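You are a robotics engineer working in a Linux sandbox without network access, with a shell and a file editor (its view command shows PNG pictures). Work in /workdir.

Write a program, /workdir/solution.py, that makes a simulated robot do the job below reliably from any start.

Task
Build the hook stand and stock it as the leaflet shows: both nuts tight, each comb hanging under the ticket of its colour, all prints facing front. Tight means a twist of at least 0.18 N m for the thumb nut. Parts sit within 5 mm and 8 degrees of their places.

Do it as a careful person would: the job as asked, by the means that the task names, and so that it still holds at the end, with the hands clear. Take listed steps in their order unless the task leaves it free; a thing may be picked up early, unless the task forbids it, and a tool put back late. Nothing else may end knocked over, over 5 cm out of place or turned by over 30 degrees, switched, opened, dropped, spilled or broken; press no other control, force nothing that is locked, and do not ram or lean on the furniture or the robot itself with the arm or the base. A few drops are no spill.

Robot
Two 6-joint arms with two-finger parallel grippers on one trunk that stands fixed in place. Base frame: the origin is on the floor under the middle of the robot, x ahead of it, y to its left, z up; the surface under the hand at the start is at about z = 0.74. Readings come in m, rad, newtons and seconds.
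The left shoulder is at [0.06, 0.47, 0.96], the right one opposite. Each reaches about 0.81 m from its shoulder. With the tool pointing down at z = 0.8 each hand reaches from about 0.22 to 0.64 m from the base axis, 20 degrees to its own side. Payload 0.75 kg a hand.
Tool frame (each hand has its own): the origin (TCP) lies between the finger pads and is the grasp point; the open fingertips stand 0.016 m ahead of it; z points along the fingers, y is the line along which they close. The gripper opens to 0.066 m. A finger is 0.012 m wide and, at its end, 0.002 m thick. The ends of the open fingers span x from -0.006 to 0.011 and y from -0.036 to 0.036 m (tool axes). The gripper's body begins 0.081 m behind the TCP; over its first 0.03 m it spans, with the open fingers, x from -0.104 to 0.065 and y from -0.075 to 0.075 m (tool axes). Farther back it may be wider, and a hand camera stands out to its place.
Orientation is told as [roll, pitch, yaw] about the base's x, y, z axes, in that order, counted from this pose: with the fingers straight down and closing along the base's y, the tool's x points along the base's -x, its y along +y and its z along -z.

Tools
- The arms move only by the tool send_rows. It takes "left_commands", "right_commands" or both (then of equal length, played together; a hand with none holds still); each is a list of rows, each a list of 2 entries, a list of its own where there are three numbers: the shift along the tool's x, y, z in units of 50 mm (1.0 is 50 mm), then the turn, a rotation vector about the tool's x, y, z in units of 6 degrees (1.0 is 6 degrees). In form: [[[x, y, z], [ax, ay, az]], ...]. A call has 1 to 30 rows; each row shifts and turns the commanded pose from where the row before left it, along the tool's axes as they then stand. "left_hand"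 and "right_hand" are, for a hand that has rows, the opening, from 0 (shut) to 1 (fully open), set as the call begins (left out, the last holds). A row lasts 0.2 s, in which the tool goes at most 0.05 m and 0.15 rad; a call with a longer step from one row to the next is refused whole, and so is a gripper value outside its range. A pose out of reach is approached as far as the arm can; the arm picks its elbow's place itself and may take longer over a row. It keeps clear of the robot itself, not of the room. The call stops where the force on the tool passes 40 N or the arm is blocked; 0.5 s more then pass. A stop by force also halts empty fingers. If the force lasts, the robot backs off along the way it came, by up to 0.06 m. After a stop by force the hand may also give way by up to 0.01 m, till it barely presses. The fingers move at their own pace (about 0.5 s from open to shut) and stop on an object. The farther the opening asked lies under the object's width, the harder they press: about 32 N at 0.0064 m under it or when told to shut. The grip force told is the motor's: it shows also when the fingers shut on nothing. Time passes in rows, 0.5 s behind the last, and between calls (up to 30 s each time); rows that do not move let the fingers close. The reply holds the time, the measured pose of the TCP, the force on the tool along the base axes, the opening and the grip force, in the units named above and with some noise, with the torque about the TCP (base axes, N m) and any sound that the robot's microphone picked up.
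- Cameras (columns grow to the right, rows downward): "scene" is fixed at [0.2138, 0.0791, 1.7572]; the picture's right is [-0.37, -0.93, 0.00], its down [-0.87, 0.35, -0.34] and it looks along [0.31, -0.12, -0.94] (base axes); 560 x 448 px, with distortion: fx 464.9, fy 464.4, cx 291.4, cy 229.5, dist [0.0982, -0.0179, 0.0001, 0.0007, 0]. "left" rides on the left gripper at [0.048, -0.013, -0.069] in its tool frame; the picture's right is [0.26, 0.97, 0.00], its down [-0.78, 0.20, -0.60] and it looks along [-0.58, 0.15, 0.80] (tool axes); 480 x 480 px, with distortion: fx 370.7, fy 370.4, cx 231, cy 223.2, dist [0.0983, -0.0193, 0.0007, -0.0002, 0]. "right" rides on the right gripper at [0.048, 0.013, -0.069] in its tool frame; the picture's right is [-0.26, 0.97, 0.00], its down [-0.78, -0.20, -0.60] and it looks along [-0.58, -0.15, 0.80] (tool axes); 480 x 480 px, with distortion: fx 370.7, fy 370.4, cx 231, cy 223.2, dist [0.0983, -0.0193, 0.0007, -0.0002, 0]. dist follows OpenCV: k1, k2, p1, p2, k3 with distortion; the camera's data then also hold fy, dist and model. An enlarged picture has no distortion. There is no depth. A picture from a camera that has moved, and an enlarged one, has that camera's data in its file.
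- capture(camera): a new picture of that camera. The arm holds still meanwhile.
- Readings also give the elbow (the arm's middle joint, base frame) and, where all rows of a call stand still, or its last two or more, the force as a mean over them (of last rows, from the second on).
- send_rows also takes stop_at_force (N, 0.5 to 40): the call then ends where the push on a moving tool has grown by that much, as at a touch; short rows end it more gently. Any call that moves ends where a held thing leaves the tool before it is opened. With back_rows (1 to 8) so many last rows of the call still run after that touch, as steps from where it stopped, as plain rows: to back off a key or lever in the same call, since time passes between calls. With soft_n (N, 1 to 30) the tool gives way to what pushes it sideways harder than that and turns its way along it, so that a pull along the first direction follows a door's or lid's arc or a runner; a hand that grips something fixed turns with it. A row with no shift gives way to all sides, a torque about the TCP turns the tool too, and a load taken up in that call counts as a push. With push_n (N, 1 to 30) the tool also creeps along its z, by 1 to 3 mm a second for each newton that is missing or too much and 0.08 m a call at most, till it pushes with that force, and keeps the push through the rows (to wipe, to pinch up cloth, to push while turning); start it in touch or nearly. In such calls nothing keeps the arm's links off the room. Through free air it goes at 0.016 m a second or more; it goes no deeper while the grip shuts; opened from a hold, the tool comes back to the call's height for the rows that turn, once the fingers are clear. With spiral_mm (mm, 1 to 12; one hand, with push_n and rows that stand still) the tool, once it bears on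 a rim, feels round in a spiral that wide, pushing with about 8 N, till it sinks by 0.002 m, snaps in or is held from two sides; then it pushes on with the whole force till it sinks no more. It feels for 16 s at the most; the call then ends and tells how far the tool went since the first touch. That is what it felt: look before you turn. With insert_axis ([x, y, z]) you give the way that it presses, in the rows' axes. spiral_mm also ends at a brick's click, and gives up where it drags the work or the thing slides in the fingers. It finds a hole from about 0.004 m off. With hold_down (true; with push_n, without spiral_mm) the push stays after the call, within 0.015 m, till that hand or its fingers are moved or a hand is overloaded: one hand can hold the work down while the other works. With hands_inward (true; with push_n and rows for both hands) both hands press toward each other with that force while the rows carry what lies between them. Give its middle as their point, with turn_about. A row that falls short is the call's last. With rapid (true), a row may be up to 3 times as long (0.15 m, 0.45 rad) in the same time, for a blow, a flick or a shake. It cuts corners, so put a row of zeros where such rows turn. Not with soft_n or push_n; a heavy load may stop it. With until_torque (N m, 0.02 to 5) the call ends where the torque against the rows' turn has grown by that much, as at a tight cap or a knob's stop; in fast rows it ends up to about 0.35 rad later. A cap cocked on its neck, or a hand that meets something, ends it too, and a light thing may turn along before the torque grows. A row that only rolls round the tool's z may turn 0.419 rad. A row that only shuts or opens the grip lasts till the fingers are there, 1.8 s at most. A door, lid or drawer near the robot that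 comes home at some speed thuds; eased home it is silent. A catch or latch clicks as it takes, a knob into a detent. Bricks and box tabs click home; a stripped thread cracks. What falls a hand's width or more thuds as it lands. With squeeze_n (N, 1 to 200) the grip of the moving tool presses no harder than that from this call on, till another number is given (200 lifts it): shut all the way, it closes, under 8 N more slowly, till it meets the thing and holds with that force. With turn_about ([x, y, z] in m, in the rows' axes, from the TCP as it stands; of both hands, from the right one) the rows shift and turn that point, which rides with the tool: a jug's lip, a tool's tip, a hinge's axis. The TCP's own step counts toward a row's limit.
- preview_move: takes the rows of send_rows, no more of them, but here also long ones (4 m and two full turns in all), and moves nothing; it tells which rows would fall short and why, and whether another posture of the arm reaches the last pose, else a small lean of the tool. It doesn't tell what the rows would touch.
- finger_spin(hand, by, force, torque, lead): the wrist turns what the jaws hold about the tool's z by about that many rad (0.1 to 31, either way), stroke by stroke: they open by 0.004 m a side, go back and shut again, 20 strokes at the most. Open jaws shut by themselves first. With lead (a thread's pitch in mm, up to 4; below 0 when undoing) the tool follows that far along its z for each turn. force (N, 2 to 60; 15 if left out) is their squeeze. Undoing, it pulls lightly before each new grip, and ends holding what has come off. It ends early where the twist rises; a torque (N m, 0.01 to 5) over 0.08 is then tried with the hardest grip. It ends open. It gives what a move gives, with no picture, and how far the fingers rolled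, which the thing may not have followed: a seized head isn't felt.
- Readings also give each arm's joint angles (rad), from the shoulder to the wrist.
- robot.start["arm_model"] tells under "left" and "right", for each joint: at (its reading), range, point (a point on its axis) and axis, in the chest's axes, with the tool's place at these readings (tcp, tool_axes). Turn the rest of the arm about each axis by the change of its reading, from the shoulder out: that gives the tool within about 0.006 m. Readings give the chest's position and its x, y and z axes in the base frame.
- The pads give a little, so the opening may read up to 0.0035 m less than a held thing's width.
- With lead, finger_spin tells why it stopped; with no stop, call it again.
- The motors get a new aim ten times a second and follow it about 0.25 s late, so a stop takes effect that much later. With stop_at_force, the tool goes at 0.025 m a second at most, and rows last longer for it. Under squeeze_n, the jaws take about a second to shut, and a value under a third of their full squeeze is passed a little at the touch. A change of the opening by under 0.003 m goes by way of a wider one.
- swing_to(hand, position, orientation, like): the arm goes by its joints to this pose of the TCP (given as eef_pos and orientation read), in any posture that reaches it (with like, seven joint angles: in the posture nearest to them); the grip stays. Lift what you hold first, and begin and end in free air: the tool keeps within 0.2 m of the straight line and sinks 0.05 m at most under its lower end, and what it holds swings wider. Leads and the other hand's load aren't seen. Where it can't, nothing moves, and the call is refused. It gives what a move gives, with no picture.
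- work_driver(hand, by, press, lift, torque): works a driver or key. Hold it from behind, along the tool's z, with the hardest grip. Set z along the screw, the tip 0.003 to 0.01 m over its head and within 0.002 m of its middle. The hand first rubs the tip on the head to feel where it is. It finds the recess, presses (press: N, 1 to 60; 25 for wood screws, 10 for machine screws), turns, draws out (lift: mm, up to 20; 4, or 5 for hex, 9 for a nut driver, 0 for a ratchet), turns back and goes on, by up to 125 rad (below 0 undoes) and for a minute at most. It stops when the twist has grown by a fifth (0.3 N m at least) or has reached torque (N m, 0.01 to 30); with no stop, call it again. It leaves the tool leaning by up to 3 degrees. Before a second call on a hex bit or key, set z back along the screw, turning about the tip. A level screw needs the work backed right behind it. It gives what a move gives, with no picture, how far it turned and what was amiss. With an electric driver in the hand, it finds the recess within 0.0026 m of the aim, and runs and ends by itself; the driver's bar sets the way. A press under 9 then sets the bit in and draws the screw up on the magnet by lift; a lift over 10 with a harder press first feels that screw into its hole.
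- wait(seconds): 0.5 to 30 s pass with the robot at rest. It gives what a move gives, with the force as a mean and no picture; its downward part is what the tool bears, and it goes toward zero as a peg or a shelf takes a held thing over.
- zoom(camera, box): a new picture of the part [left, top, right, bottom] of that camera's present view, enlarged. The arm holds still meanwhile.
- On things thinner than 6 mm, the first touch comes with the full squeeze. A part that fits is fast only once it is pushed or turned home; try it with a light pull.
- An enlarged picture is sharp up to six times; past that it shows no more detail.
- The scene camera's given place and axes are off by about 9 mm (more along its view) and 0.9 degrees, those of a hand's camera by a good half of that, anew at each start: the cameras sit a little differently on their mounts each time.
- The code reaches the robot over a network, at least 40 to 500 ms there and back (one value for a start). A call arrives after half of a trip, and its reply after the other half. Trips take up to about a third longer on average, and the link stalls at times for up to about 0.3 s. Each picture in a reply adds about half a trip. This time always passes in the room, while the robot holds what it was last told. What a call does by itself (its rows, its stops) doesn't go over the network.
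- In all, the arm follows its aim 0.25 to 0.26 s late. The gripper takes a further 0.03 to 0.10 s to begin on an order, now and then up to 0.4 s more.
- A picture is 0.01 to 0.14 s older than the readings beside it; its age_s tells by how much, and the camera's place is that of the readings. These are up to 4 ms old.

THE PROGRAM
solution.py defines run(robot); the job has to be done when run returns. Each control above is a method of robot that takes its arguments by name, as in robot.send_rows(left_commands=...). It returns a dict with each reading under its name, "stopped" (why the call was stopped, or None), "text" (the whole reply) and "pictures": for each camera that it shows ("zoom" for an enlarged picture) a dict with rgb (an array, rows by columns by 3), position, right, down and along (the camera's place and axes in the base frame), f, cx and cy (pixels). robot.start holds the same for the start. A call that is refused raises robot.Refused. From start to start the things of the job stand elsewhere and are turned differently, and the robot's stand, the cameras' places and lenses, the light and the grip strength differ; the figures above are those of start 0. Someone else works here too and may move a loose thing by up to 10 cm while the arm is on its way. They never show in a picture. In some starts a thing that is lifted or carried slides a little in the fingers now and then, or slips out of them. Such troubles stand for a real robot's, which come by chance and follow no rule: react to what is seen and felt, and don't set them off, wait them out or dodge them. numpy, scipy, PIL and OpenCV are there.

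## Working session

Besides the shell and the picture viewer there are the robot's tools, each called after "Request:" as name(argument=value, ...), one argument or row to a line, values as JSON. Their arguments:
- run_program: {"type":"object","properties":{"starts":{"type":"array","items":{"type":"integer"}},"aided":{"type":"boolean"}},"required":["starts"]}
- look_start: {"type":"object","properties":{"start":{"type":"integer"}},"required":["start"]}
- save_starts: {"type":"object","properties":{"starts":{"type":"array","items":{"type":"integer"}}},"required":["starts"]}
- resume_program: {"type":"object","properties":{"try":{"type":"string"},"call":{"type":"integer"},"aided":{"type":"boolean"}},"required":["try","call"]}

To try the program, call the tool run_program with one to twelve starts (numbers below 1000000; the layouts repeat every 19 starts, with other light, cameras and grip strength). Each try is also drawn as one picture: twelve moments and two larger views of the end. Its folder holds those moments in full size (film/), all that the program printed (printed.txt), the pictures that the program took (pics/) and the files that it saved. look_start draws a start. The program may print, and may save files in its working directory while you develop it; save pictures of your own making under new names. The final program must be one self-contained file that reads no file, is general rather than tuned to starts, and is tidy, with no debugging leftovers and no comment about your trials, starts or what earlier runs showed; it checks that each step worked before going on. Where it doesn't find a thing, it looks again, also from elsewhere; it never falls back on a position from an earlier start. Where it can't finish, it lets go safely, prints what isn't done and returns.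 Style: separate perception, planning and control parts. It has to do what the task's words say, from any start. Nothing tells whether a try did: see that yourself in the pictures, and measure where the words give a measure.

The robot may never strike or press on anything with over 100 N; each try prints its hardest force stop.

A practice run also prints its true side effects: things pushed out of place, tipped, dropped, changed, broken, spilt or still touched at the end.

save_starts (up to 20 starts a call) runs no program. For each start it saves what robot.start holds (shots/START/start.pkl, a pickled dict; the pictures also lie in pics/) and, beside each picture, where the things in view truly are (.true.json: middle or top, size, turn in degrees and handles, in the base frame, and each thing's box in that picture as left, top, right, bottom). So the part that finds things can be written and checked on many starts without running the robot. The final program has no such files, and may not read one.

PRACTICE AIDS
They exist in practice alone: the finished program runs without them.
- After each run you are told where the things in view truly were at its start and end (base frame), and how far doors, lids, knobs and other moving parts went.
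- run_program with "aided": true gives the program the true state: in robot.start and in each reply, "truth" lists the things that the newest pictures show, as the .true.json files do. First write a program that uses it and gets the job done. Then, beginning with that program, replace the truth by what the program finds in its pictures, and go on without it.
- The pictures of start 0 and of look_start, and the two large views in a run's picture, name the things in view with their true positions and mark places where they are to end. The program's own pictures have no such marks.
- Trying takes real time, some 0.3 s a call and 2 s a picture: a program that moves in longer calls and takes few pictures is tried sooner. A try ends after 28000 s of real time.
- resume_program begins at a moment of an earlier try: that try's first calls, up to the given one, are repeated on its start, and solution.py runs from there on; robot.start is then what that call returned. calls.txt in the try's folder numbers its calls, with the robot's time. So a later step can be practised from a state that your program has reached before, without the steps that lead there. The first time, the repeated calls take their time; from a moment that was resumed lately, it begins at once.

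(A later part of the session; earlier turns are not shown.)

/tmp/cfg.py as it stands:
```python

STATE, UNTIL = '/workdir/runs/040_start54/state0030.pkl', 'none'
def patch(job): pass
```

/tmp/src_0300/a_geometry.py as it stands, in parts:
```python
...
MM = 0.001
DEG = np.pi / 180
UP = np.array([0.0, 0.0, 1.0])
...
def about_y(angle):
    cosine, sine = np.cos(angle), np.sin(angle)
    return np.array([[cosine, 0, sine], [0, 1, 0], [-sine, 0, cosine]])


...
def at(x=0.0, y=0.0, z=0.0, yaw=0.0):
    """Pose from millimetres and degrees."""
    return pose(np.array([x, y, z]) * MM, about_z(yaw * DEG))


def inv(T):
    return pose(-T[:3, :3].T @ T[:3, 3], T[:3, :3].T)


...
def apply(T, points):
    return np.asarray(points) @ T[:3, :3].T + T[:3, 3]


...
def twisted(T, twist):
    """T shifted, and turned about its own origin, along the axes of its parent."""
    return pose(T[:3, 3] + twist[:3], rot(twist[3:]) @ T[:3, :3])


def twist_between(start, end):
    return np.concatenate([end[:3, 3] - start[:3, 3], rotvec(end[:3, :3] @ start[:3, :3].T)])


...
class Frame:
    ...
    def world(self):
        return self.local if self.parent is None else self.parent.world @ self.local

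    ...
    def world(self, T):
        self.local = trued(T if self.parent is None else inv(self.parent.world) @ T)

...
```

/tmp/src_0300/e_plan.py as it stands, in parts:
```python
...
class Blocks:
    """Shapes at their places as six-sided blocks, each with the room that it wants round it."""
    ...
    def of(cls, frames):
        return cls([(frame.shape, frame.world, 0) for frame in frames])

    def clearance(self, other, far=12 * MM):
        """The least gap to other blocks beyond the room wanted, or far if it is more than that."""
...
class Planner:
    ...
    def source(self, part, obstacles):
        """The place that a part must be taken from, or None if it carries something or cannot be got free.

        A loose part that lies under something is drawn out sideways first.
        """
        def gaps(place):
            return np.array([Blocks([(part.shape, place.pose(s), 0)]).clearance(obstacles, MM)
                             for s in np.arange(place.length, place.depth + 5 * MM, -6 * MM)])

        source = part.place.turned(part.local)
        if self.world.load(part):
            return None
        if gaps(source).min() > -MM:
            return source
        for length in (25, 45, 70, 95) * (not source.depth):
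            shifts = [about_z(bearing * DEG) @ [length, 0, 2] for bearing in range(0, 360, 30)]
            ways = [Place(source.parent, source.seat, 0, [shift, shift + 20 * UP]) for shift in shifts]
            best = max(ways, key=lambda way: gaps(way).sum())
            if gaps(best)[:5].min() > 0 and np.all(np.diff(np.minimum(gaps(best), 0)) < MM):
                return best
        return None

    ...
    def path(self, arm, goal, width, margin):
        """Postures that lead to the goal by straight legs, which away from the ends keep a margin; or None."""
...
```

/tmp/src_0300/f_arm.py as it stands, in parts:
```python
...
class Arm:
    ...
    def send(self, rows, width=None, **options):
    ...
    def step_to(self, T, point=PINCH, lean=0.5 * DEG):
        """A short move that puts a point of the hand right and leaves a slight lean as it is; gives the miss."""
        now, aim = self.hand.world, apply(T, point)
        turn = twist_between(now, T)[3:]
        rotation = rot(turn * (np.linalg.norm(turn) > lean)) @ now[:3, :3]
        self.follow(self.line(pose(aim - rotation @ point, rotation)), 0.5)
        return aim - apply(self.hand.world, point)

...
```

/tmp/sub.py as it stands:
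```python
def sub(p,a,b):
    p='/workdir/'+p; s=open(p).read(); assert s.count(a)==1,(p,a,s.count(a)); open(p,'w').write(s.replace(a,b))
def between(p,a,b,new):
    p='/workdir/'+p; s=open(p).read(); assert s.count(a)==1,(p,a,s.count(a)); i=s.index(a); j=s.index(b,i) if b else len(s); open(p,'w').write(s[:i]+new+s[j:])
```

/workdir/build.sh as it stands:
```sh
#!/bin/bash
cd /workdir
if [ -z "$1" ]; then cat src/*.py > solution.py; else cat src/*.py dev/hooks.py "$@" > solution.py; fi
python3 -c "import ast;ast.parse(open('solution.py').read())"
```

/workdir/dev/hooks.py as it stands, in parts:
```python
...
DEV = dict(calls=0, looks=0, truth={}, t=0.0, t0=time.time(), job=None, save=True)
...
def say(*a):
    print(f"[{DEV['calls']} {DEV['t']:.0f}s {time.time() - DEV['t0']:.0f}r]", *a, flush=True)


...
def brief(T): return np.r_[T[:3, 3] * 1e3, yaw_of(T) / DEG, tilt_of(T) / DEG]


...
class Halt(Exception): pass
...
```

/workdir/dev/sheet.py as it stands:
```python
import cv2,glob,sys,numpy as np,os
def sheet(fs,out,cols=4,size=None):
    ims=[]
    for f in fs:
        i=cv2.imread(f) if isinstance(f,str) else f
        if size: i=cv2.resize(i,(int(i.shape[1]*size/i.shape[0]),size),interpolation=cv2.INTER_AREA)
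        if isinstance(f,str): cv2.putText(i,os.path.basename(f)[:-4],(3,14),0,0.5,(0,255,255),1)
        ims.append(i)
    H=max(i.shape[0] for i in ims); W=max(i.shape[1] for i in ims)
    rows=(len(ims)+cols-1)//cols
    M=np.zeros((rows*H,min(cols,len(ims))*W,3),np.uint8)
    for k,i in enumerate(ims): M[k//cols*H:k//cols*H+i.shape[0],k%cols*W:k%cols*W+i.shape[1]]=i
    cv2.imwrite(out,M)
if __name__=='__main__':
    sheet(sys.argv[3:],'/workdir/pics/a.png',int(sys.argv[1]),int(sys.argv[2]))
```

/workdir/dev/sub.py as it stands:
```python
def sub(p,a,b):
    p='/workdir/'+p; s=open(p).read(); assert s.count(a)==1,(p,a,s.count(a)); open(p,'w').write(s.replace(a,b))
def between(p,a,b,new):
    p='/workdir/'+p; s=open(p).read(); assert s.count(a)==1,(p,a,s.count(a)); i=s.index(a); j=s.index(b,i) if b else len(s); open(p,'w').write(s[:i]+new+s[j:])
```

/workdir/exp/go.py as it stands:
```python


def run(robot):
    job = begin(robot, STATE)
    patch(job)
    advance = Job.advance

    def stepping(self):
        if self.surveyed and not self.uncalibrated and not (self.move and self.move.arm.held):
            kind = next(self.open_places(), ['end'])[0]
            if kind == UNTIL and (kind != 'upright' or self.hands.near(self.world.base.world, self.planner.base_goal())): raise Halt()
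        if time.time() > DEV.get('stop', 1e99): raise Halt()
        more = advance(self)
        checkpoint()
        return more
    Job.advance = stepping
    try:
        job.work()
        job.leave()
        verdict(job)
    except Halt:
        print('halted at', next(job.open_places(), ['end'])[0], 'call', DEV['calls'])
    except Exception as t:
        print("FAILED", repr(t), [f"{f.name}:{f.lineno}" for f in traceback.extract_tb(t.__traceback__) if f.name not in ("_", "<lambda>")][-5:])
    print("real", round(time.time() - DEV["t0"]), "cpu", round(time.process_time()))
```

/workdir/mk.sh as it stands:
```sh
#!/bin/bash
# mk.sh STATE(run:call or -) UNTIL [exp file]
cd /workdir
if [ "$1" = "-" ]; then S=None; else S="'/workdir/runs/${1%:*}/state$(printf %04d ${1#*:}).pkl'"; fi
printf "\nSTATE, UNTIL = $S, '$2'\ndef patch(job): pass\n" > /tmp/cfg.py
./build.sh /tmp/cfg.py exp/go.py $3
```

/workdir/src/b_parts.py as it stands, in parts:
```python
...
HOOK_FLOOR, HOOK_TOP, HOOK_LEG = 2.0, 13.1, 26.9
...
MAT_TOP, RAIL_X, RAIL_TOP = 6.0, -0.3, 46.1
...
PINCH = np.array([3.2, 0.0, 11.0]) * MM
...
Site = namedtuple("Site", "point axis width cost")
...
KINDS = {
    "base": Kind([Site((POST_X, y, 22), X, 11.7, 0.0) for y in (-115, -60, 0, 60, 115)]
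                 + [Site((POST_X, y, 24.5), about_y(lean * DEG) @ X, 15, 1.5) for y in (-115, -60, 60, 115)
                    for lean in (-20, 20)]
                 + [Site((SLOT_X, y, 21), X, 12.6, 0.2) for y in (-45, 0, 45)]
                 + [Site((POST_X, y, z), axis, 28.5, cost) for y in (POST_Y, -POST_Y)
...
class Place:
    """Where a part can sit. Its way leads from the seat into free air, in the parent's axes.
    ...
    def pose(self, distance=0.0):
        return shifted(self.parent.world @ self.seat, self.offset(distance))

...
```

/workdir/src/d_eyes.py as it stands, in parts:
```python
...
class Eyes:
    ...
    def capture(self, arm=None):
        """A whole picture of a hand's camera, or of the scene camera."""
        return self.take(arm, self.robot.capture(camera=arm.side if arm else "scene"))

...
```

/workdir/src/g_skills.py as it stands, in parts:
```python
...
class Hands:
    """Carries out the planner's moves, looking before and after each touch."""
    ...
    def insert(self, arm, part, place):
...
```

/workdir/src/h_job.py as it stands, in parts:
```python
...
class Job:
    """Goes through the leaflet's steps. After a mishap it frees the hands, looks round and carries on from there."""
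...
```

Request:
resume_program(
  try="040_start54",
  call=30,
  aided=true,
)

```text
start 54: the program ran to its end; ended at 94 s after 15 calls; force stops 1, the hardest at 43 N; side effects: hooks hook is still touched; picture: runs/041_start54/film.png
truly, at the start (base frame, m): hook stand base middle [0.591, -0.103, 0.762], turned -92.0 degrees; upright middle [0.605, 0.145, 0.829], turned -90.0 degrees; upright middle [0.605, 0.205, 0.829], turned -90.0 degrees; dotted back panel middle [0.47, 0.28, 0.812], turned 0.0 degrees; hook bar middle [0.425, -0.1, 0.751], turned -92.0 degrees; display hook middle [0.384, -0.333, 0.779], turned -90.0 degrees; green comb middle [0.597, -0.435, 0.801], turned -90.0 degrees; green ticket middle [0.415, 0.14, 0.766], turned -90.0 degrees; display hook middle [0.384, -0.385, 0.779], turned -90.0 degrees; pink comb middle [0.517, -0.355, 0.801], turned -90.0 degrees; pink ticket middle [0.495, 0.14, 0.766], turned -90.0 degrees; display hook middle [0.405, -0.442, 0.774], turned 77.0 degrees; orange comb middle [0.597, -0.355, 0.801], turned -90.0 degrees; orange ticket middle [0.415, 0.21, 0.766], turned -90.0 degrees; display hook middle [0.384, -0.489, 0.779], turned -90.0 degrees; purple comb middle [0.517, -0.435, 0.801], turned -90.0 degrees
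truly, at the end (base frame, m): hook stand base middle [0.591, -0.103, 0.762], turned -92.0 degrees; upright middle [0.605, 0.145, 0.829], turned -90.0 degrees; upright middle [0.605, 0.205, 0.829], turned -90.0 degrees; dotted back panel middle [0.47, 0.28, 0.812], turned 0.0 degrees; hook bar middle [0.425, -0.1, 0.751], turned -92.0 degrees; display hook middle [0.384, -0.333, 0.779], turned -90.0 degrees; green comb middle [0.597, -0.435, 0.801], turned -90.0 degrees; green ticket middle [0.415, 0.14, 0.766], turned -90.0 degrees; display hook middle [0.384, -0.385, 0.779], turned -90.0 degrees; pink comb middle [0.517, -0.355, 0.801], turned -90.0 degrees; pink ticket middle [0.495, 0.14, 0.766], turned -90.0 degrees; display hook middle [0.423, -0.438, 0.79], turned 80.0 degrees; orange comb middle [0.597, -0.355, 0.801], turned -90.0 degrees; orange ticket middle [0.415, 0.21, 0.766], turned -90.0 degrees; display hook middle [0.384, -0.489, 0.779], turned -90.0 degrees; purple comb middle [0.517, -0.435, 0.801], turned -90.0 degrees
[45 94s 51r] TROUBLE Trouble('the right arm was stopped: stopped in row 1 (right hand): the force on the tool passed its limit at 43 N (the readings are from after the stop); the commanded pose is now the measured one') ['undock:3185', 'step_to:2264', 'follow:2243', 'send:2194']
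halted at sign call 45
real 51 cpu 4
```

```bash
cd /workdir; grep -v "path" runs/041_start54/log.txt | tail -22 | cut -c1-260; ls runs/041_start54/ runs/041_start54/film; rm -f pics/a.png; python3 dev/sheet.py 2 520 $(ls runs/041_start54/film/* | tail -4)
```

```text
[30 78s 33r]  route hook 1.69 0.6s
[30 78s 33r] CARRY hook right cost 1.69 width 27 open [36.8 44.8] from [ 378.2 -443.9  764.3  166.9   25. ] to [ 428.5 -446.2  786.1    0.1    0. ] depth 27 z [ 3.1 -4.3 -8.5] [-0.   3.4 -9.4] xz 0.3 strain 0.00 0.00
[33 82s 39r]  look1 x1.0 000_right:0.65/901 001_zoom:0.66/437 | hook:0.68/217 | right hand [-0.   0.7 -0.   0.  -0.2 -0.2]; hook [-0.1  1.5  0.9 -0.3  0.5 -0.6]; base [ 0.3 -1.1  0.  -0.  -0.   0. ] 0.9s
[35 85s 41r]    step err [-1.7 -0.3 -0.4] 0.2d lag [-0.4  4.5 -0.7 -0.5  1.3  3. ] F [0.7 1.9 4.2] 
[36 86s 42r]    step err [0.4 1.5 0.7] 0.4d lag [-1.9  5.8 -0.8 -0.1  2.2  1.5] F [-7.2 -2.5  4.5] 
[38 86s 45r]  look2 x1.0 002_right:0.50/565 003_zoom:0.67/353 | hook:0.69/217 | right hand [-0.8  0.8  1.  -0.   0.2 -0.1]; hook [-0.1  0.7  0.3  1.8 -1.1  1.6] 1.0s
[39 88s 46r]    step err [-0.9  0.  -0.1] 0.3d lag [-2.1  5.9 -0.7 -4.7  1.5  3.4] F [1.4 1.2 4.2] 
[40 89s 47r]    step err [2.1 0.1 0.4] 0.3d lag [-1.2  4.8  2.7 -6.5 -0.   8.6] F [-6.7 -2.1  5.1] 
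[41 90s 48r]    step err [-0.5 -0.6 -0.1] 0.2d lag [-1.1  4.9  1.6 -4.2  0.1  6.2] F [2.  1.5 4.9] 
[42 91s 49r]   width 0.0 -> 25.8 force 30.8
[43 92s 49r]   truth display hook [ 403. -443.  777.] 76.0 25 moved 4
[43 92s 49r]    step err [-1.2 -0.7 -1.1] 0.5d lag [-1.1  2.5  1.6 -7.1 -1.7  4.4] F [ 4.6  2.2 -8.7] 
[44 93s 50r]   truth display hook [ 406. -442.  783.] 78.0 25 moved 7
[44 93s 50r]    step err [ 1.2 -0.5  0.8] 1.0d lag [ 0.5  3.1  1.5 -3.7 -1.5  9.2] F [ 15.    1.4 -11.2] 
[45 94s 51r]   truth display hook [ 423. -438.  790.] 80.0 19 moved 19
[45 94s 51r] STOPPED send_rows stopped in row 1 (right hand): the force on the tool passed its limit at 43 N (the readings are from after the stop); the commanded pose is now the measured one
[45 94s 51r] TROUBLE Trouble('the right arm was stopped: stopped in row 1 (right hand): the force on the tool passed its limit at 43 N (the readings are from after the stop); the commanded pose is now the measured one') ['undock:3185', 'step_to:2264', 'follow:
Mishap: the right arm was stopped: stopped in row 1 (right hand): the force on the tool passed its limit at 43 N (the readings are from after the stop); the commanded pose is now the measured one.
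halted at sign call 45
real 51 cpu 4
runs/041_start54/:
calls.txt
film
film.png
log.txt
look001.pkl
look002.pkl
pics
printed.txt
solution.py

runs/041_start54/film:
00_0s.png
01_6s.png
02_19s.png
03_35s.png
04_42s.png
05_53s.png
06_59s.png
07_68s.png
08_78s.png
09_84s.png
10_89s.png
11_94s.png
```

View /workdir/runs/041_start54/film.png

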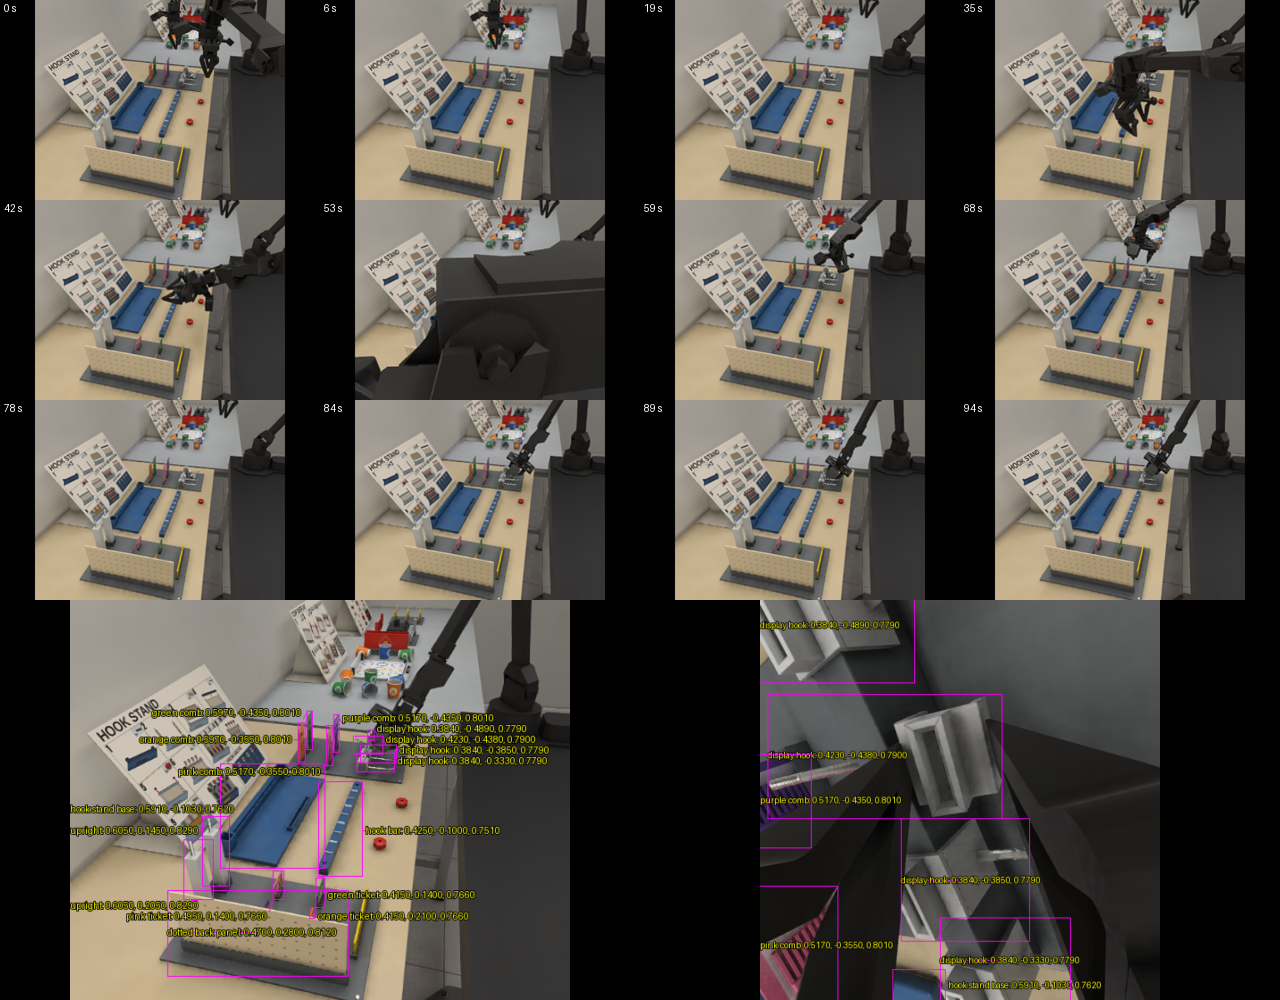

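```bash
cd /workdir; cat > /tmp/e2.py <<'E'
import sys; sys.path.insert(0,'dev')
from sub import *
sub('src/e_plan.py','''        A loose part that lies under something is drawn out sideways first.
''','''        A loose part that lies under something is drawn out sideways first; one that is entangled is lifted high.
''')
sub('src/e_plan.py','''        for length in (25, 45, 70, 95) * (not source.depth):
''','''        if not source.depth and Blocks.of([part]).clearance(obstacles, MM) < -3 * MM:
            return Place(source.parent, source.seat, 0, [50 * UP])
        for length in (25, 45, 70, 95) * (not source.depth):
''')
E
python3 /tmp/e2.py; cat > exp/lift.py <<'E'

def patch(job):
    def stop(self): raise Halt()
    Job.move_base = stop
    DEV.update(most=5, row=5)
E
./mk.sh 040_start54:30 none exp/lift.py
```

```text
(no output)
```

Request:
resume_program(
  try="040_start54",
  call=30,
  aided=true,
)

```text
start 54: the program ran to its end; ended at 106 s after 24 calls; force stops 0; side effects: none; picture: runs/042_start54/film.png
truly, at the start (base frame, m): hook stand base middle [0.591, -0.103, 0.762], turned -92.0 degrees; upright middle [0.605, 0.145, 0.829], turned -90.0 degrees; upright middle [0.605, 0.205, 0.829], turned -90.0 degrees; dotted back panel middle [0.47, 0.28, 0.812], turned 0.0 degrees; hook bar middle [0.425, -0.1, 0.751], turned -92.0 degrees; display hook middle [0.384, -0.333, 0.779], turned -90.0 degrees; green comb middle [0.597, -0.435, 0.801], turned -90.0 degrees; green ticket middle [0.415, 0.14, 0.766], turned -90.0 degrees; display hook middle [0.384, -0.385, 0.779], turned -90.0 degrees; pink comb middle [0.517, -0.355, 0.801], turned -90.0 degrees; pink ticket middle [0.495, 0.14, 0.766], turned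 -90.0 degrees; display hook middle [0.405, -0.442, 0.774], turned 77.0 degrees; orange comb middle [0.597, -0.355, 0.801], turned -90.0 degrees; orange ticket middle [0.415, 0.21, 0.766], turned -90.0 degrees; display hook middle [0.384, -0.489, 0.779], turned -90.0 degrees; purple comb middle [0.517, -0.435, 0.801], turned -90.0 degrees
truly, at the end (base frame, m): hook stand base middle [0.591, -0.103, 0.762], turned -92.0 degrees; upright middle [0.605, 0.145, 0.829], turned -90.0 degrees; upright middle [0.605, 0.205, 0.829], turned -90.0 degrees; dotted back panel middle [0.47, 0.28, 0.812], turned 0.0 degrees; hook bar middle [0.425, -0.1, 0.751], turned -92.0 degrees; display hook middle [0.384, -0.333, 0.779], turned -90.0 degrees; green comb middle [0.597, -0.435, 0.801], turned -90.0 degrees; green ticket middle [0.415, 0.14, 0.766], turned -90.0 degrees; display hook middle [0.384, -0.385, 0.779], turned -90.0 degrees; pink comb middle [0.517, -0.355, 0.801], turned -90.0 degrees; pink ticket middle [0.495, 0.14, 0.766], turned -90.0 degrees; display hook middle [0.424, -0.426, 0.76], turned -133.0 degrees; orange comb middle [0.597, -0.355, 0.801], turned -90.0 degrees; orange ticket middle [0.415, 0.21, 0.766], turned -90.0 degrees; display hook middle [0.384, -0.489, 0.779], turned -90.0 degrees; purple comb middle [0.517, -0.435, 0.801], turned -90.0 degrees
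[43 94s 21r] TROUBLE Trouble('the right arm was stopped: stopped in row 9 (right hand): the held thing left the tool; the commanded pose is now the measured one') ['pick:2411', 'undock:2421', 'follow:2245', 'send:2196']
halted at sign call 54
real 73 cpu 41
```

```bash
cd /workdir; grep -v "path" runs/042_start54/log.txt | tail -16 | cut -c1-260; ls runs/042_start54/pics/*.png | xargs -n1 basename | tr '\n' ' '; rm -f pics/a.png; python3 dev/sheet.py 3 448 $(ls runs/042_start54/pics/*.png | tail -6)
```

```text
[38 86s 15r]  look2 x1.0 002_right:0.52/567 003_zoom:0.68/353 | hook:0.68/216 | right hand [-0.6  0.3  0.5  0.1  0.1 -0. ]; hook [ 0.1  0.3 -0.   1.9 -1.3  1.7] 1.0s
[39 88s 16r]    step err [-0.6 -0.2 -0.3] 0.4d lag [ -2.9   3.6   2.9 -10.7  -2.7   9. ] F [1.4 2.  3.5] 
[40 89s 17r]    step err [1.1 0.5 1.1] 0.3d lag [ -2.3   5.2   3.7 -11.8  -2.3  12.4] F [-5.6 -1.2  4.3] 
[41 90s 18r]    step err [ 0.1 -0.9 -0.5] 0.2d lag [-1.2  4.8  2.8 -8.1 -1.2  8. ] F [2.  1.4 4.9] 
[42 91s 19r]   width 0.0 -> 25.8 force 30.8
[43 94s 21r]   truth display hook [ 424. -426.  760.] -133.0 90 moved 29
[43 94s 21r] STOPPED send_rows stopped in row 9 (right hand): the held thing left the tool; the commanded pose is now the measured one
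[43 94s 21r] TROUBLE Trouble('the right arm was stopped: stopped in row 9 (right hand): the held thing left the tool; the commanded pose is now the measured one') ['pick:2411', 'undock:2421', 'follow:2245', 'send:2196']
Mishap: the right arm was stopped: stopped in row 9 (right hand): the held thing left the tool; the commanded pose is now the measured one.
[44 94s 23r]  search3 base 0.87 [ 598.7 -112.1  740.    -2.3    0.1] 1.4s
[51 99s 38r]  search4 base 0.84 [ 598.8 -112.3  739.9   -2.3    0.1] 5.6s
[54 99s 68r]  search5 hook 0.89 [ 394.9 -430.1  760.9 -173.7   90.5] 23.3s
[54 99s 68r] CHECKPOINT 54 
[54 99s 73r]  route hook None 5.4s
halted at sign call 54
real 73 cpu 41
042_right.png 043_zoom.png 048_right.png 049_zoom.png 056_zoom.png 059_zoom.png 060_zoom.png 061_zoom.png 062_zoom.png 063_zoom.png 064_zoom.png 065_zoom.png 067_zoom.png 068_zoom.png 
```

View /workdir/pics/a.png

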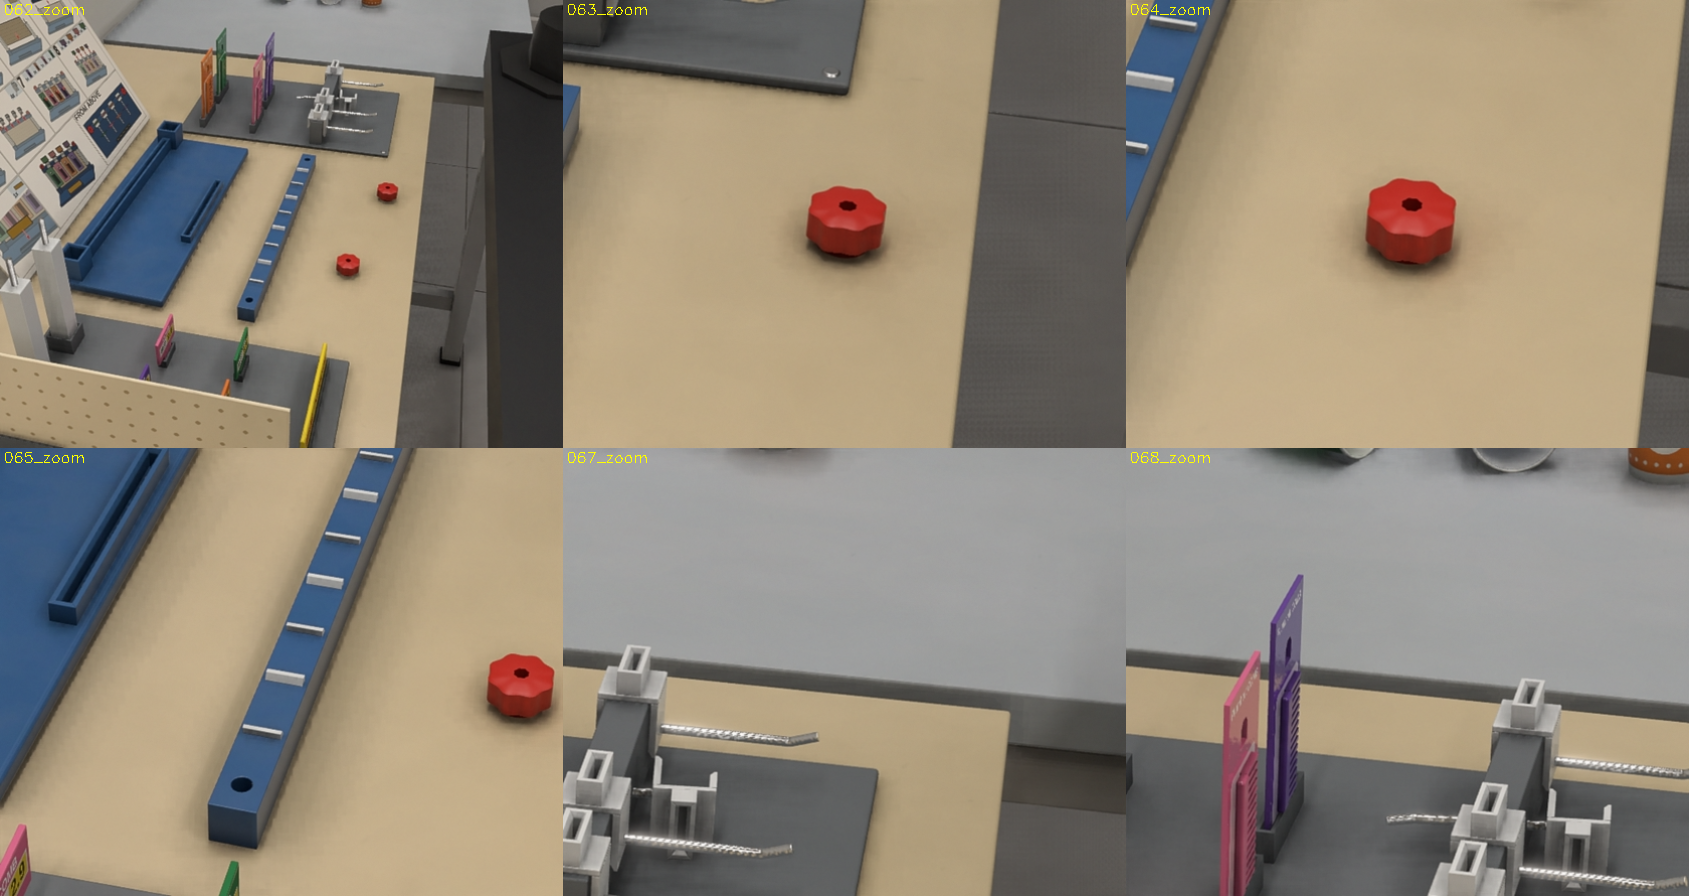

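```bash
cd /workdir; cat > exp/lift.py <<'E'

def patch(job):
    KINDS["hook"] = KINDS["hook"]._replace(sites=[Site((0, 0, 7), Y, 27.6, 0.1)])
    def undock(self, arm):
        part, table = arm.held, self.world.table.world
        T0 = inv(table) @ part.world
        y = apply(T0, np.array([-45, 0, -18.8]) * MM)[1] / MM
        def at_rail(z, tilt, gap):
            return table @ at(RAIL_X - 9.5 - gap, y, z, 180) @ pose(rotation=about_y(tilt * DEG)) @ at(13.4, 0, HOOK_LEG)
        def go(T, tag):
            arm.step_to(T @ inv(part.local), PINCH, 0.2 * DEG); say(tag, brief(part.world), "w", round(arm.width * 1e3, 1))
        start, first = part.world, at_rail(14, 25, 0)
        for k in range(1, 6): go(twisted(start, twist_between(start, first) * k / 5), "fwd")
        for t in (19, 13, 7, 2, 0): go(at_rail(16, t, -3), "level")
        self.eyes.capture(arm)
        for z in np.arange(20, 70, 4):
            go(at_rail(z, 0, -4), f"lift {z}")
            if z > 36: arm.send([arm.STILL] * 8); say("  held", brief(part.world), np.array(arm.reply["right_ft_force"]))
            if z % 12 == 0: self.eyes.capture(arm)
        raise Halt()
    Hands.undock = undock
    DEV.update(most=1, row=1)
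E
./mk.sh 040_start54:30 none exp/lift.py
```

```text
(no output)
```

Request:
resume_program(
  try="040_start54",
  call=30,
  aided=true,
)

```text
start 54: the program ran to its end; ended at 120 s after 42 calls; force stops 0; side effects: none; picture: runs/043_start54/film.png
truly, at the start (base frame, m): hook stand base middle [0.591, -0.103, 0.762], turned -92.0 degrees; upright middle [0.605, 0.145, 0.829], turned -90.0 degrees; upright middle [0.605, 0.205, 0.829], turned -90.0 degrees; dotted back panel middle [0.47, 0.28, 0.812], turned 0.0 degrees; hook bar middle [0.425, -0.1, 0.751], turned -92.0 degrees; display hook middle [0.384, -0.333, 0.779], turned -90.0 degrees; green comb middle [0.597, -0.435, 0.801], turned -90.0 degrees; green ticket middle [0.415, 0.14, 0.766], turned -90.0 degrees; display hook middle [0.384, -0.385, 0.779], turned -90.0 degrees; pink comb middle [0.517, -0.355, 0.801], turned -90.0 degrees; pink ticket middle [0.495, 0.14, 0.766], turned -90.0 degrees; display hook middle [0.405, -0.442, 0.774], turned 77.0 degrees; orange comb middle [0.597, -0.355, 0.801], turned -90.0 degrees; orange ticket middle [0.415, 0.21, 0.766], turned -90.0 degrees; display hook middle [0.384, -0.489, 0.779], turned -90.0 degrees; purple comb middle [0.517, -0.435, 0.801], turned -90.0 degrees
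truly, at the end (base frame, m): hook stand base middle [0.591, -0.103, 0.762], turned -92.0 degrees; upright middle [0.605, 0.145, 0.829], turned -90.0 degrees; upright middle [0.605, 0.205, 0.829], turned -90.0 degrees; dotted back panel middle [0.47, 0.28, 0.812], turned 0.0 degrees; hook bar middle [0.425, -0.1, 0.751], turned -92.0 degrees; display hook middle [0.384, -0.333, 0.779], turned -90.0 degrees; green comb middle [0.597, -0.435, 0.801], turned -90.0 degrees; green ticket middle [0.415, 0.14, 0.766], turned -90.0 degrees; display hook middle [0.384, -0.385, 0.779], turned -90.0 degrees; pink comb middle [0.517, -0.355, 0.801], turned -90.0 degrees; pink ticket middle [0.495, 0.14, 0.766], turned -90.0 degrees; display hook middle [0.427, -0.46, 0.76], turned -20.0 degrees; orange comb middle [0.597, -0.355, 0.801], turned -90.0 degrees; orange ticket middle [0.415, 0.21, 0.766], turned -90.0 degrees; display hook middle [0.384, -0.491, 0.779], turned -87.0 degrees; purple comb middle [0.517, -0.435, 0.801], turned -90.0 degrees
[72 120s 47r] TROUBLE Trouble('the right arm was stopped: stopped in row 1 (right hand): the held thing left the tool; the commanded pose is now the measured one') ['carry:2641', 'pick:2411', 'undock:3198', 'send:2196']
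halted at sign call 72
real 47 cpu 3
```

```bash
cd /workdir; grep -v "path" runs/043_start54/log.txt | sed 's/lag \[[^]]*\]//' | cut -c1-200 | tail -90
```

```text
[30 78s 2r]  route hook 4.27 0.2s
[30 78s 2r] CARRY hook right cost 4.27 width 28 open [45.6 45.6] from [ 378.2 -443.9  764.3  166.9   25. ] to [ 428.5 -446.2  786.1    0.1    0. ] depth 27 z [ 2.5 -0.6 -9.7] [ 1.7  0.  -9.8] xz 0.3 s
[33 84s 7r]  look1 x1.0 000_right:0.78/373 001_zoom:0.66/544 | hook:0.82/270 | right hand [-0.8  1.   0.4 -0.1 -0.   0. ]; hook [ 0.1  0.7  0.4 -0.  -0.2  0.2] 0.4s
[35 86s 9r]    step err [-1.7 -0.3 -0.9] 0.3d  F [0.7 1.1 4.8] 
[36 87s 9r]    step err [1.3 0.4 0.3] 0.3d  F [-8.1 -0.7  3.4] 
[38 87s 11r]  look2 x1.0 002_right:0.69/375 003_zoom:0.65/487 | hook:0.76/275 | right hand [-0.1  1.2  0.6  0.2  0.1 -0.2]; hook [-0.1  1.   0.6  0.   0.2 -0.2] 0.5s
[39 88s 12r]    step err [0.2 1.4 0.4] 0.6d  F [-6.  -1.2  4.3] 
[40 89s 13r]    step err [1.6 0.3 0.7] 0.2d  F [-6.4 -0.4  4.9] 
[41 90s 14r]    step err [-1.1 -1.4 -1.1] 0.4d  F [1.1 1.8 5.3] 
[42 91s 14r]    step err [ 0.4 -0.3 -0.1] 0.3d  F [-0.8 -1.8 -6.3] 
[43 92s 15r]   width 0.0 -> 26.9 force 31.3
[44 93s 16r]   truth display hook [ 409. -443.  776.] 79.0 25 moved 5
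[44 93s 16r]    step err [ 0.7  0.  -0.4] 0.1d  F [ 0.3  1.  -0.4] 
[44 93s 16r] fwd [ 382.5 -443.4  766.4  169.8   25.1] w 26.9
[45 94s 17r]   truth display hook [ 412. -443.  777.] 81.0 25 moved 3
[45 94s 17r]    step err [-0.3  0.3 -1. ] 0.4d  F [-1.3  0.6 -7.1] 
[45 94s 17r] fwd [ 384.9 -445.3  767.2  172.    24.8] w 26.9
[46 94s 18r]   truth display hook [ 415. -443.  779.] 84.0 25 moved 4
[46 94s 18r]    step err [-0.8  1.  -0.1] 0.2d  F [-0.5 -0.7 -8.2] 
[46 94s 18r] fwd [ 387.9 -446.9  769.7  174.8   24.9] w 26.9
[47 95s 19r]   truth display hook [ 419. -444.  781.] 87.0 25 moved 5
[47 95s 19r]    step err [ 0.  -0.1  0.2] 0.2d  F [-2.5  0.9 -4.4] 
[47 95s 19r] fwd [ 392.1 -450.1  771.4  177.4   24.8] w 26.9
[48 96s 20r]   truth display hook [ 422. -444.  783.] 90.0 25 moved 4
[48 96s 20r]    step err [-0.4  0.5  0.2] 0.2d  F [-3.  -0.6 -4.8] 
[48 96s 20r] fwd [ 395.2 -451.8  772.9 -179.8   24.9] w 26.9
[49 97s 21r]   truth display hook [ 426. -445.  781.] 90.0 19 moved 5
[49 97s 21r]    step err [-2.9 -0.9 -1.7] 0.5d  F [-10.6  -0.2   1.6] 
[49 97s 21r] level [ 397.7 -453.1  775.3 -179.6   18.7] w 26.9
[50 98s 22r]   truth display hook [ 428. -445.  780.] 89.0 13 moved 2
[50 98s 22r]    step err [-3.4 -0.9 -1.8] 0.5d  F [-12.7   0.    1.7] 
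[50 98s 22r] level [ 399.5 -453.1  777.4  180.    12.5] w 26.9
[51 99s 23r]   truth display hook [ 430. -445.  778.] 89.0 6 moved 3
[51 99s 23r]    step err [-4.1 -1.1 -1.7] 0.8d  F [-15.2  -0.6   1.6] 
[51 99s 23r] level [ 401.2 -453.3  779.4  179.9    6.2] w 26.9
[52 100s 25r]   truth display hook [ 431. -445.  775.] 90.0 1 moved 3
[52 100s 25r]    step err [-4.8 -1.  -2.4] 1.1d  F [-20.9  -2.    4.8] 
[52 100s 25r] level [ 402.8 -453.3  780.   179.9    1.2] w 26.9
[53 101s 26r]   truth display hook [ 432. -445.  772.] 90.0 7 moved 3
[53 101s 26r]    step err [-2.5 -1.  -1.2] 0.9d  F [-22.6  -3.8   2.5] 
[53 101s 26r] level [ 406.1 -453.3  781.7  180.     0.8] w 26.9
[55 102s 28r]    step err [-3.1 -0.4 -4. ] 1.1d  F [-15.8  -1.9 -10.7] 
[55 102s 28r] lift 20 [ 406.4 -452.6  783.   180.     1.1] w 26.9
[56 103s 29r]   truth display hook [ 432. -443.  776.] 90.0 7 moved 4
[56 103s 29r]    step err [-3.2  0.3 -5.2] 1.1d  F [-11.8  -1.4 -12.4] 
[56 103s 29r] lift 24 [ 406.3 -451.9  785.7 -179.8    1.1] w 26.9
[58 104s 31r]   truth display hook [ 433. -442.  780.] 90.0 10 moved 4
[58 104s 31r]    step err [-1.7  1.1 -3.8] 0.7d  F [-12.7   0.1 -11. ] 
[58 104s 31r] lift 28 [ 407.9 -451.   791.1  179.9    0.7] w 27.0
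[59 105s 32r]   truth display hook [ 434. -442.  784.] 90.0 16 moved 4
[59 105s 32r]    step err [ 0.9  1.3 -0.3] 0.3d  F [ -8.3   1.1 -10.8] 
[59 105s 32r] lift 32 [ 410.5 -450.9  798.6 -179.9    0.3] w 27.0
[60 105s 33r]   truth display hook [ 434. -442.  787.] 90.0 18 moved 3
[60 105s 33r]    step err [2.  0.8 0.1] 0.2d  F [ -7.8   0.3 -10.2] 
[60 105s 33r] lift 36 [ 411.7 -451.4  803.  -179.9    0.2] w 26.9
[62 106s 35r]   truth display hook [ 426. -443.  784.] 90.0 38 moved 9
[62 106s 35r]    step err [3.6 0.7 2.8] 1.1d  F [ 5.5  0.3 -7.5] 
[62 106s 35r] lift 40 [ 413.3 -451.5  809.7 -180.     1.1] w 26.9
[63 109s 37r]   held [ 412.5 -451.6  810.3  179.9    1. ] [ 2.5  0.9 -8.8]
[64 110s 38r]   truth display hook [ 423. -443.  786.] 89.0 42 moved 4
[64 110s 38r]    step err [3.3 0.9 1.5] 0.8d  F [-13.9  -0.7  -0.9] 
[64 110s 38r] lift 44 [ 413.1 -451.3  812.4  179.7    0.7] w 26.9
[65 112s 39r]   held [ 413.2 -451.3  812.7  179.8    0.6] [-13.7  -1.3  -1.9]
[66 113s 40r]    step err [ 3.4  0.8 -1. ] 0.7d  F [ 1.4  1.4 -8.8] 
[66 113s 40r] lift 48 [ 413.1 -451.3  813.9  179.8    0.6] w 26.9
[67 115s 42r]   held [ 413.  -451.3  814.3  179.8    0.6] [ 1.7  0.4 -7.4]
[69 116s 44r]   truth display hook [ 419. -442.  789.] 89.0 49 moved 5
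[69 116s 44r]    step err [ 3.1  0.8 -0.5] 0.8d  F [ 0.3 -1.2 -7.8] 
[69 116s 44r] lift 52 [ 412.9 -451.4  818.4  179.9    0.8] w 26.9
[70 118s 46r]   truth display hook [ 419. -442.  791.] 89.0 51 moved 2
[70 118s 46r]   held [ 413.8 -451.   820.7  180.     1.1] [ 3.4  1.1 -7.3]
[71 119s 47r]   truth display hook [ 413. -442.  797.] 90.0 41 moved 8
[71 119s 47r]    step err [4.3 1.  1.9] 0.9d  F [-11.    0.7  -6.5] 
[71 119s 47r] lift 56 [ 414.1 -451.1  824.8 -180.     0.9] w 27.1
[72 120s 47r]   truth display hook [ 427. -460.  760.] -20.0 90 moved 43
[72 120s 47r]   truth display hook [ 384. -491.  779.] -87.0 0 moved 2
[72 120s 47r] STOPPED send_rows stopped in row 1 (right hand): the held thing left the tool; the commanded pose is now the measured one
[72 120s 47r] TROUBLE Trouble('the right arm was stopped: stopped in row 1 (right hand): the held thing left the tool; the commanded pose is now the measured one') ['carry:2641', 'pick:2411', 'undock:
Mishap: the right arm was stopped: stopped in row 1 (right hand): the held thing left the tool; the commanded pose is now the measured one.
halted at sign call 72
real 47 cpu 3
```

```bash
cd /workdir; wc -l src/*.py; ls runs | tail -8; ls runs/043_start54 runs/043_start54/pics | head -60; cat exp/lift.py
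```

```text
   267 src/a_geometry.py
   395 src/b_parts.py
   469 src/c_vision.py
   307 src/d_eyes.py
   542 src/e_plan.py
   320 src/f_arm.py
   357 src/g_skills.py
   248 src/h_job.py
  2905 total
039_start22
040_start104
040_start109
040_start34
040_start54
041_start54
042_start54
043_start54
runs/043_start54:
calls.txt
film
film.png
log.txt
look001.pkl
look002.pkl
pics
printed.txt
solution.py

runs/043_start54/pics:
043_right.json
043_right.png
044_zoom.json
044_zoom.png
048_right.json
048_right.png
049_zoom.json
049_zoom.png
068_right.json
068_right.png
071_right.json
071_right.png
075_right.json
075_right.png
084_right.json
084_right.png

def patch(job):
    KINDS["hook"] = KINDS["hook"]._replace(sites=[Site((0, 0, 7), Y, 27.6, 0.1)])
    def undock(self, arm):
        part, table = arm.held, self.world.table.world
        T0 = inv(table) @ part.world
        y = apply(T0, np.array([-45, 0, -18.8]) * MM)[1] / MM
        def at_rail(z, tilt, gap):
            return table @ at(RAIL_X - 9.5 - gap, y, z, 180) @ pose(rotation=about_y(tilt * DEG)) @ at(13.4, 0, HOOK_LEG)
        def go(T, tag):
            arm.step_to(T @ inv(part.local), PINCH, 0.2 * DEG); say(tag, brief(part.world), "w", round(arm.width * 1e3, 1))
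        start, first = part.world, at_rail(14, 25, 0)
        for k in range(1, 6): go(twisted(start, twist_between(start, first) * k / 5), "fwd")
        for t in (19, 13, 7, 2, 0): go(at_rail(16, t, -3), "level")
        self.eyes.capture(arm)
        for z in np.arange(20, 70, 4):
            go(at_rail(z, 0, -4), f"lift {z}")
            if z > 36: arm.send([arm.STILL] * 8); say("  held", brief(part.world), np.array(arm.reply["right_ft_force"]))
            if z % 12 == 0: self.eyes.capture(arm)
        raise Halt()
    Hands.undock = undock
    DEV.update(most=1, row=1)
```

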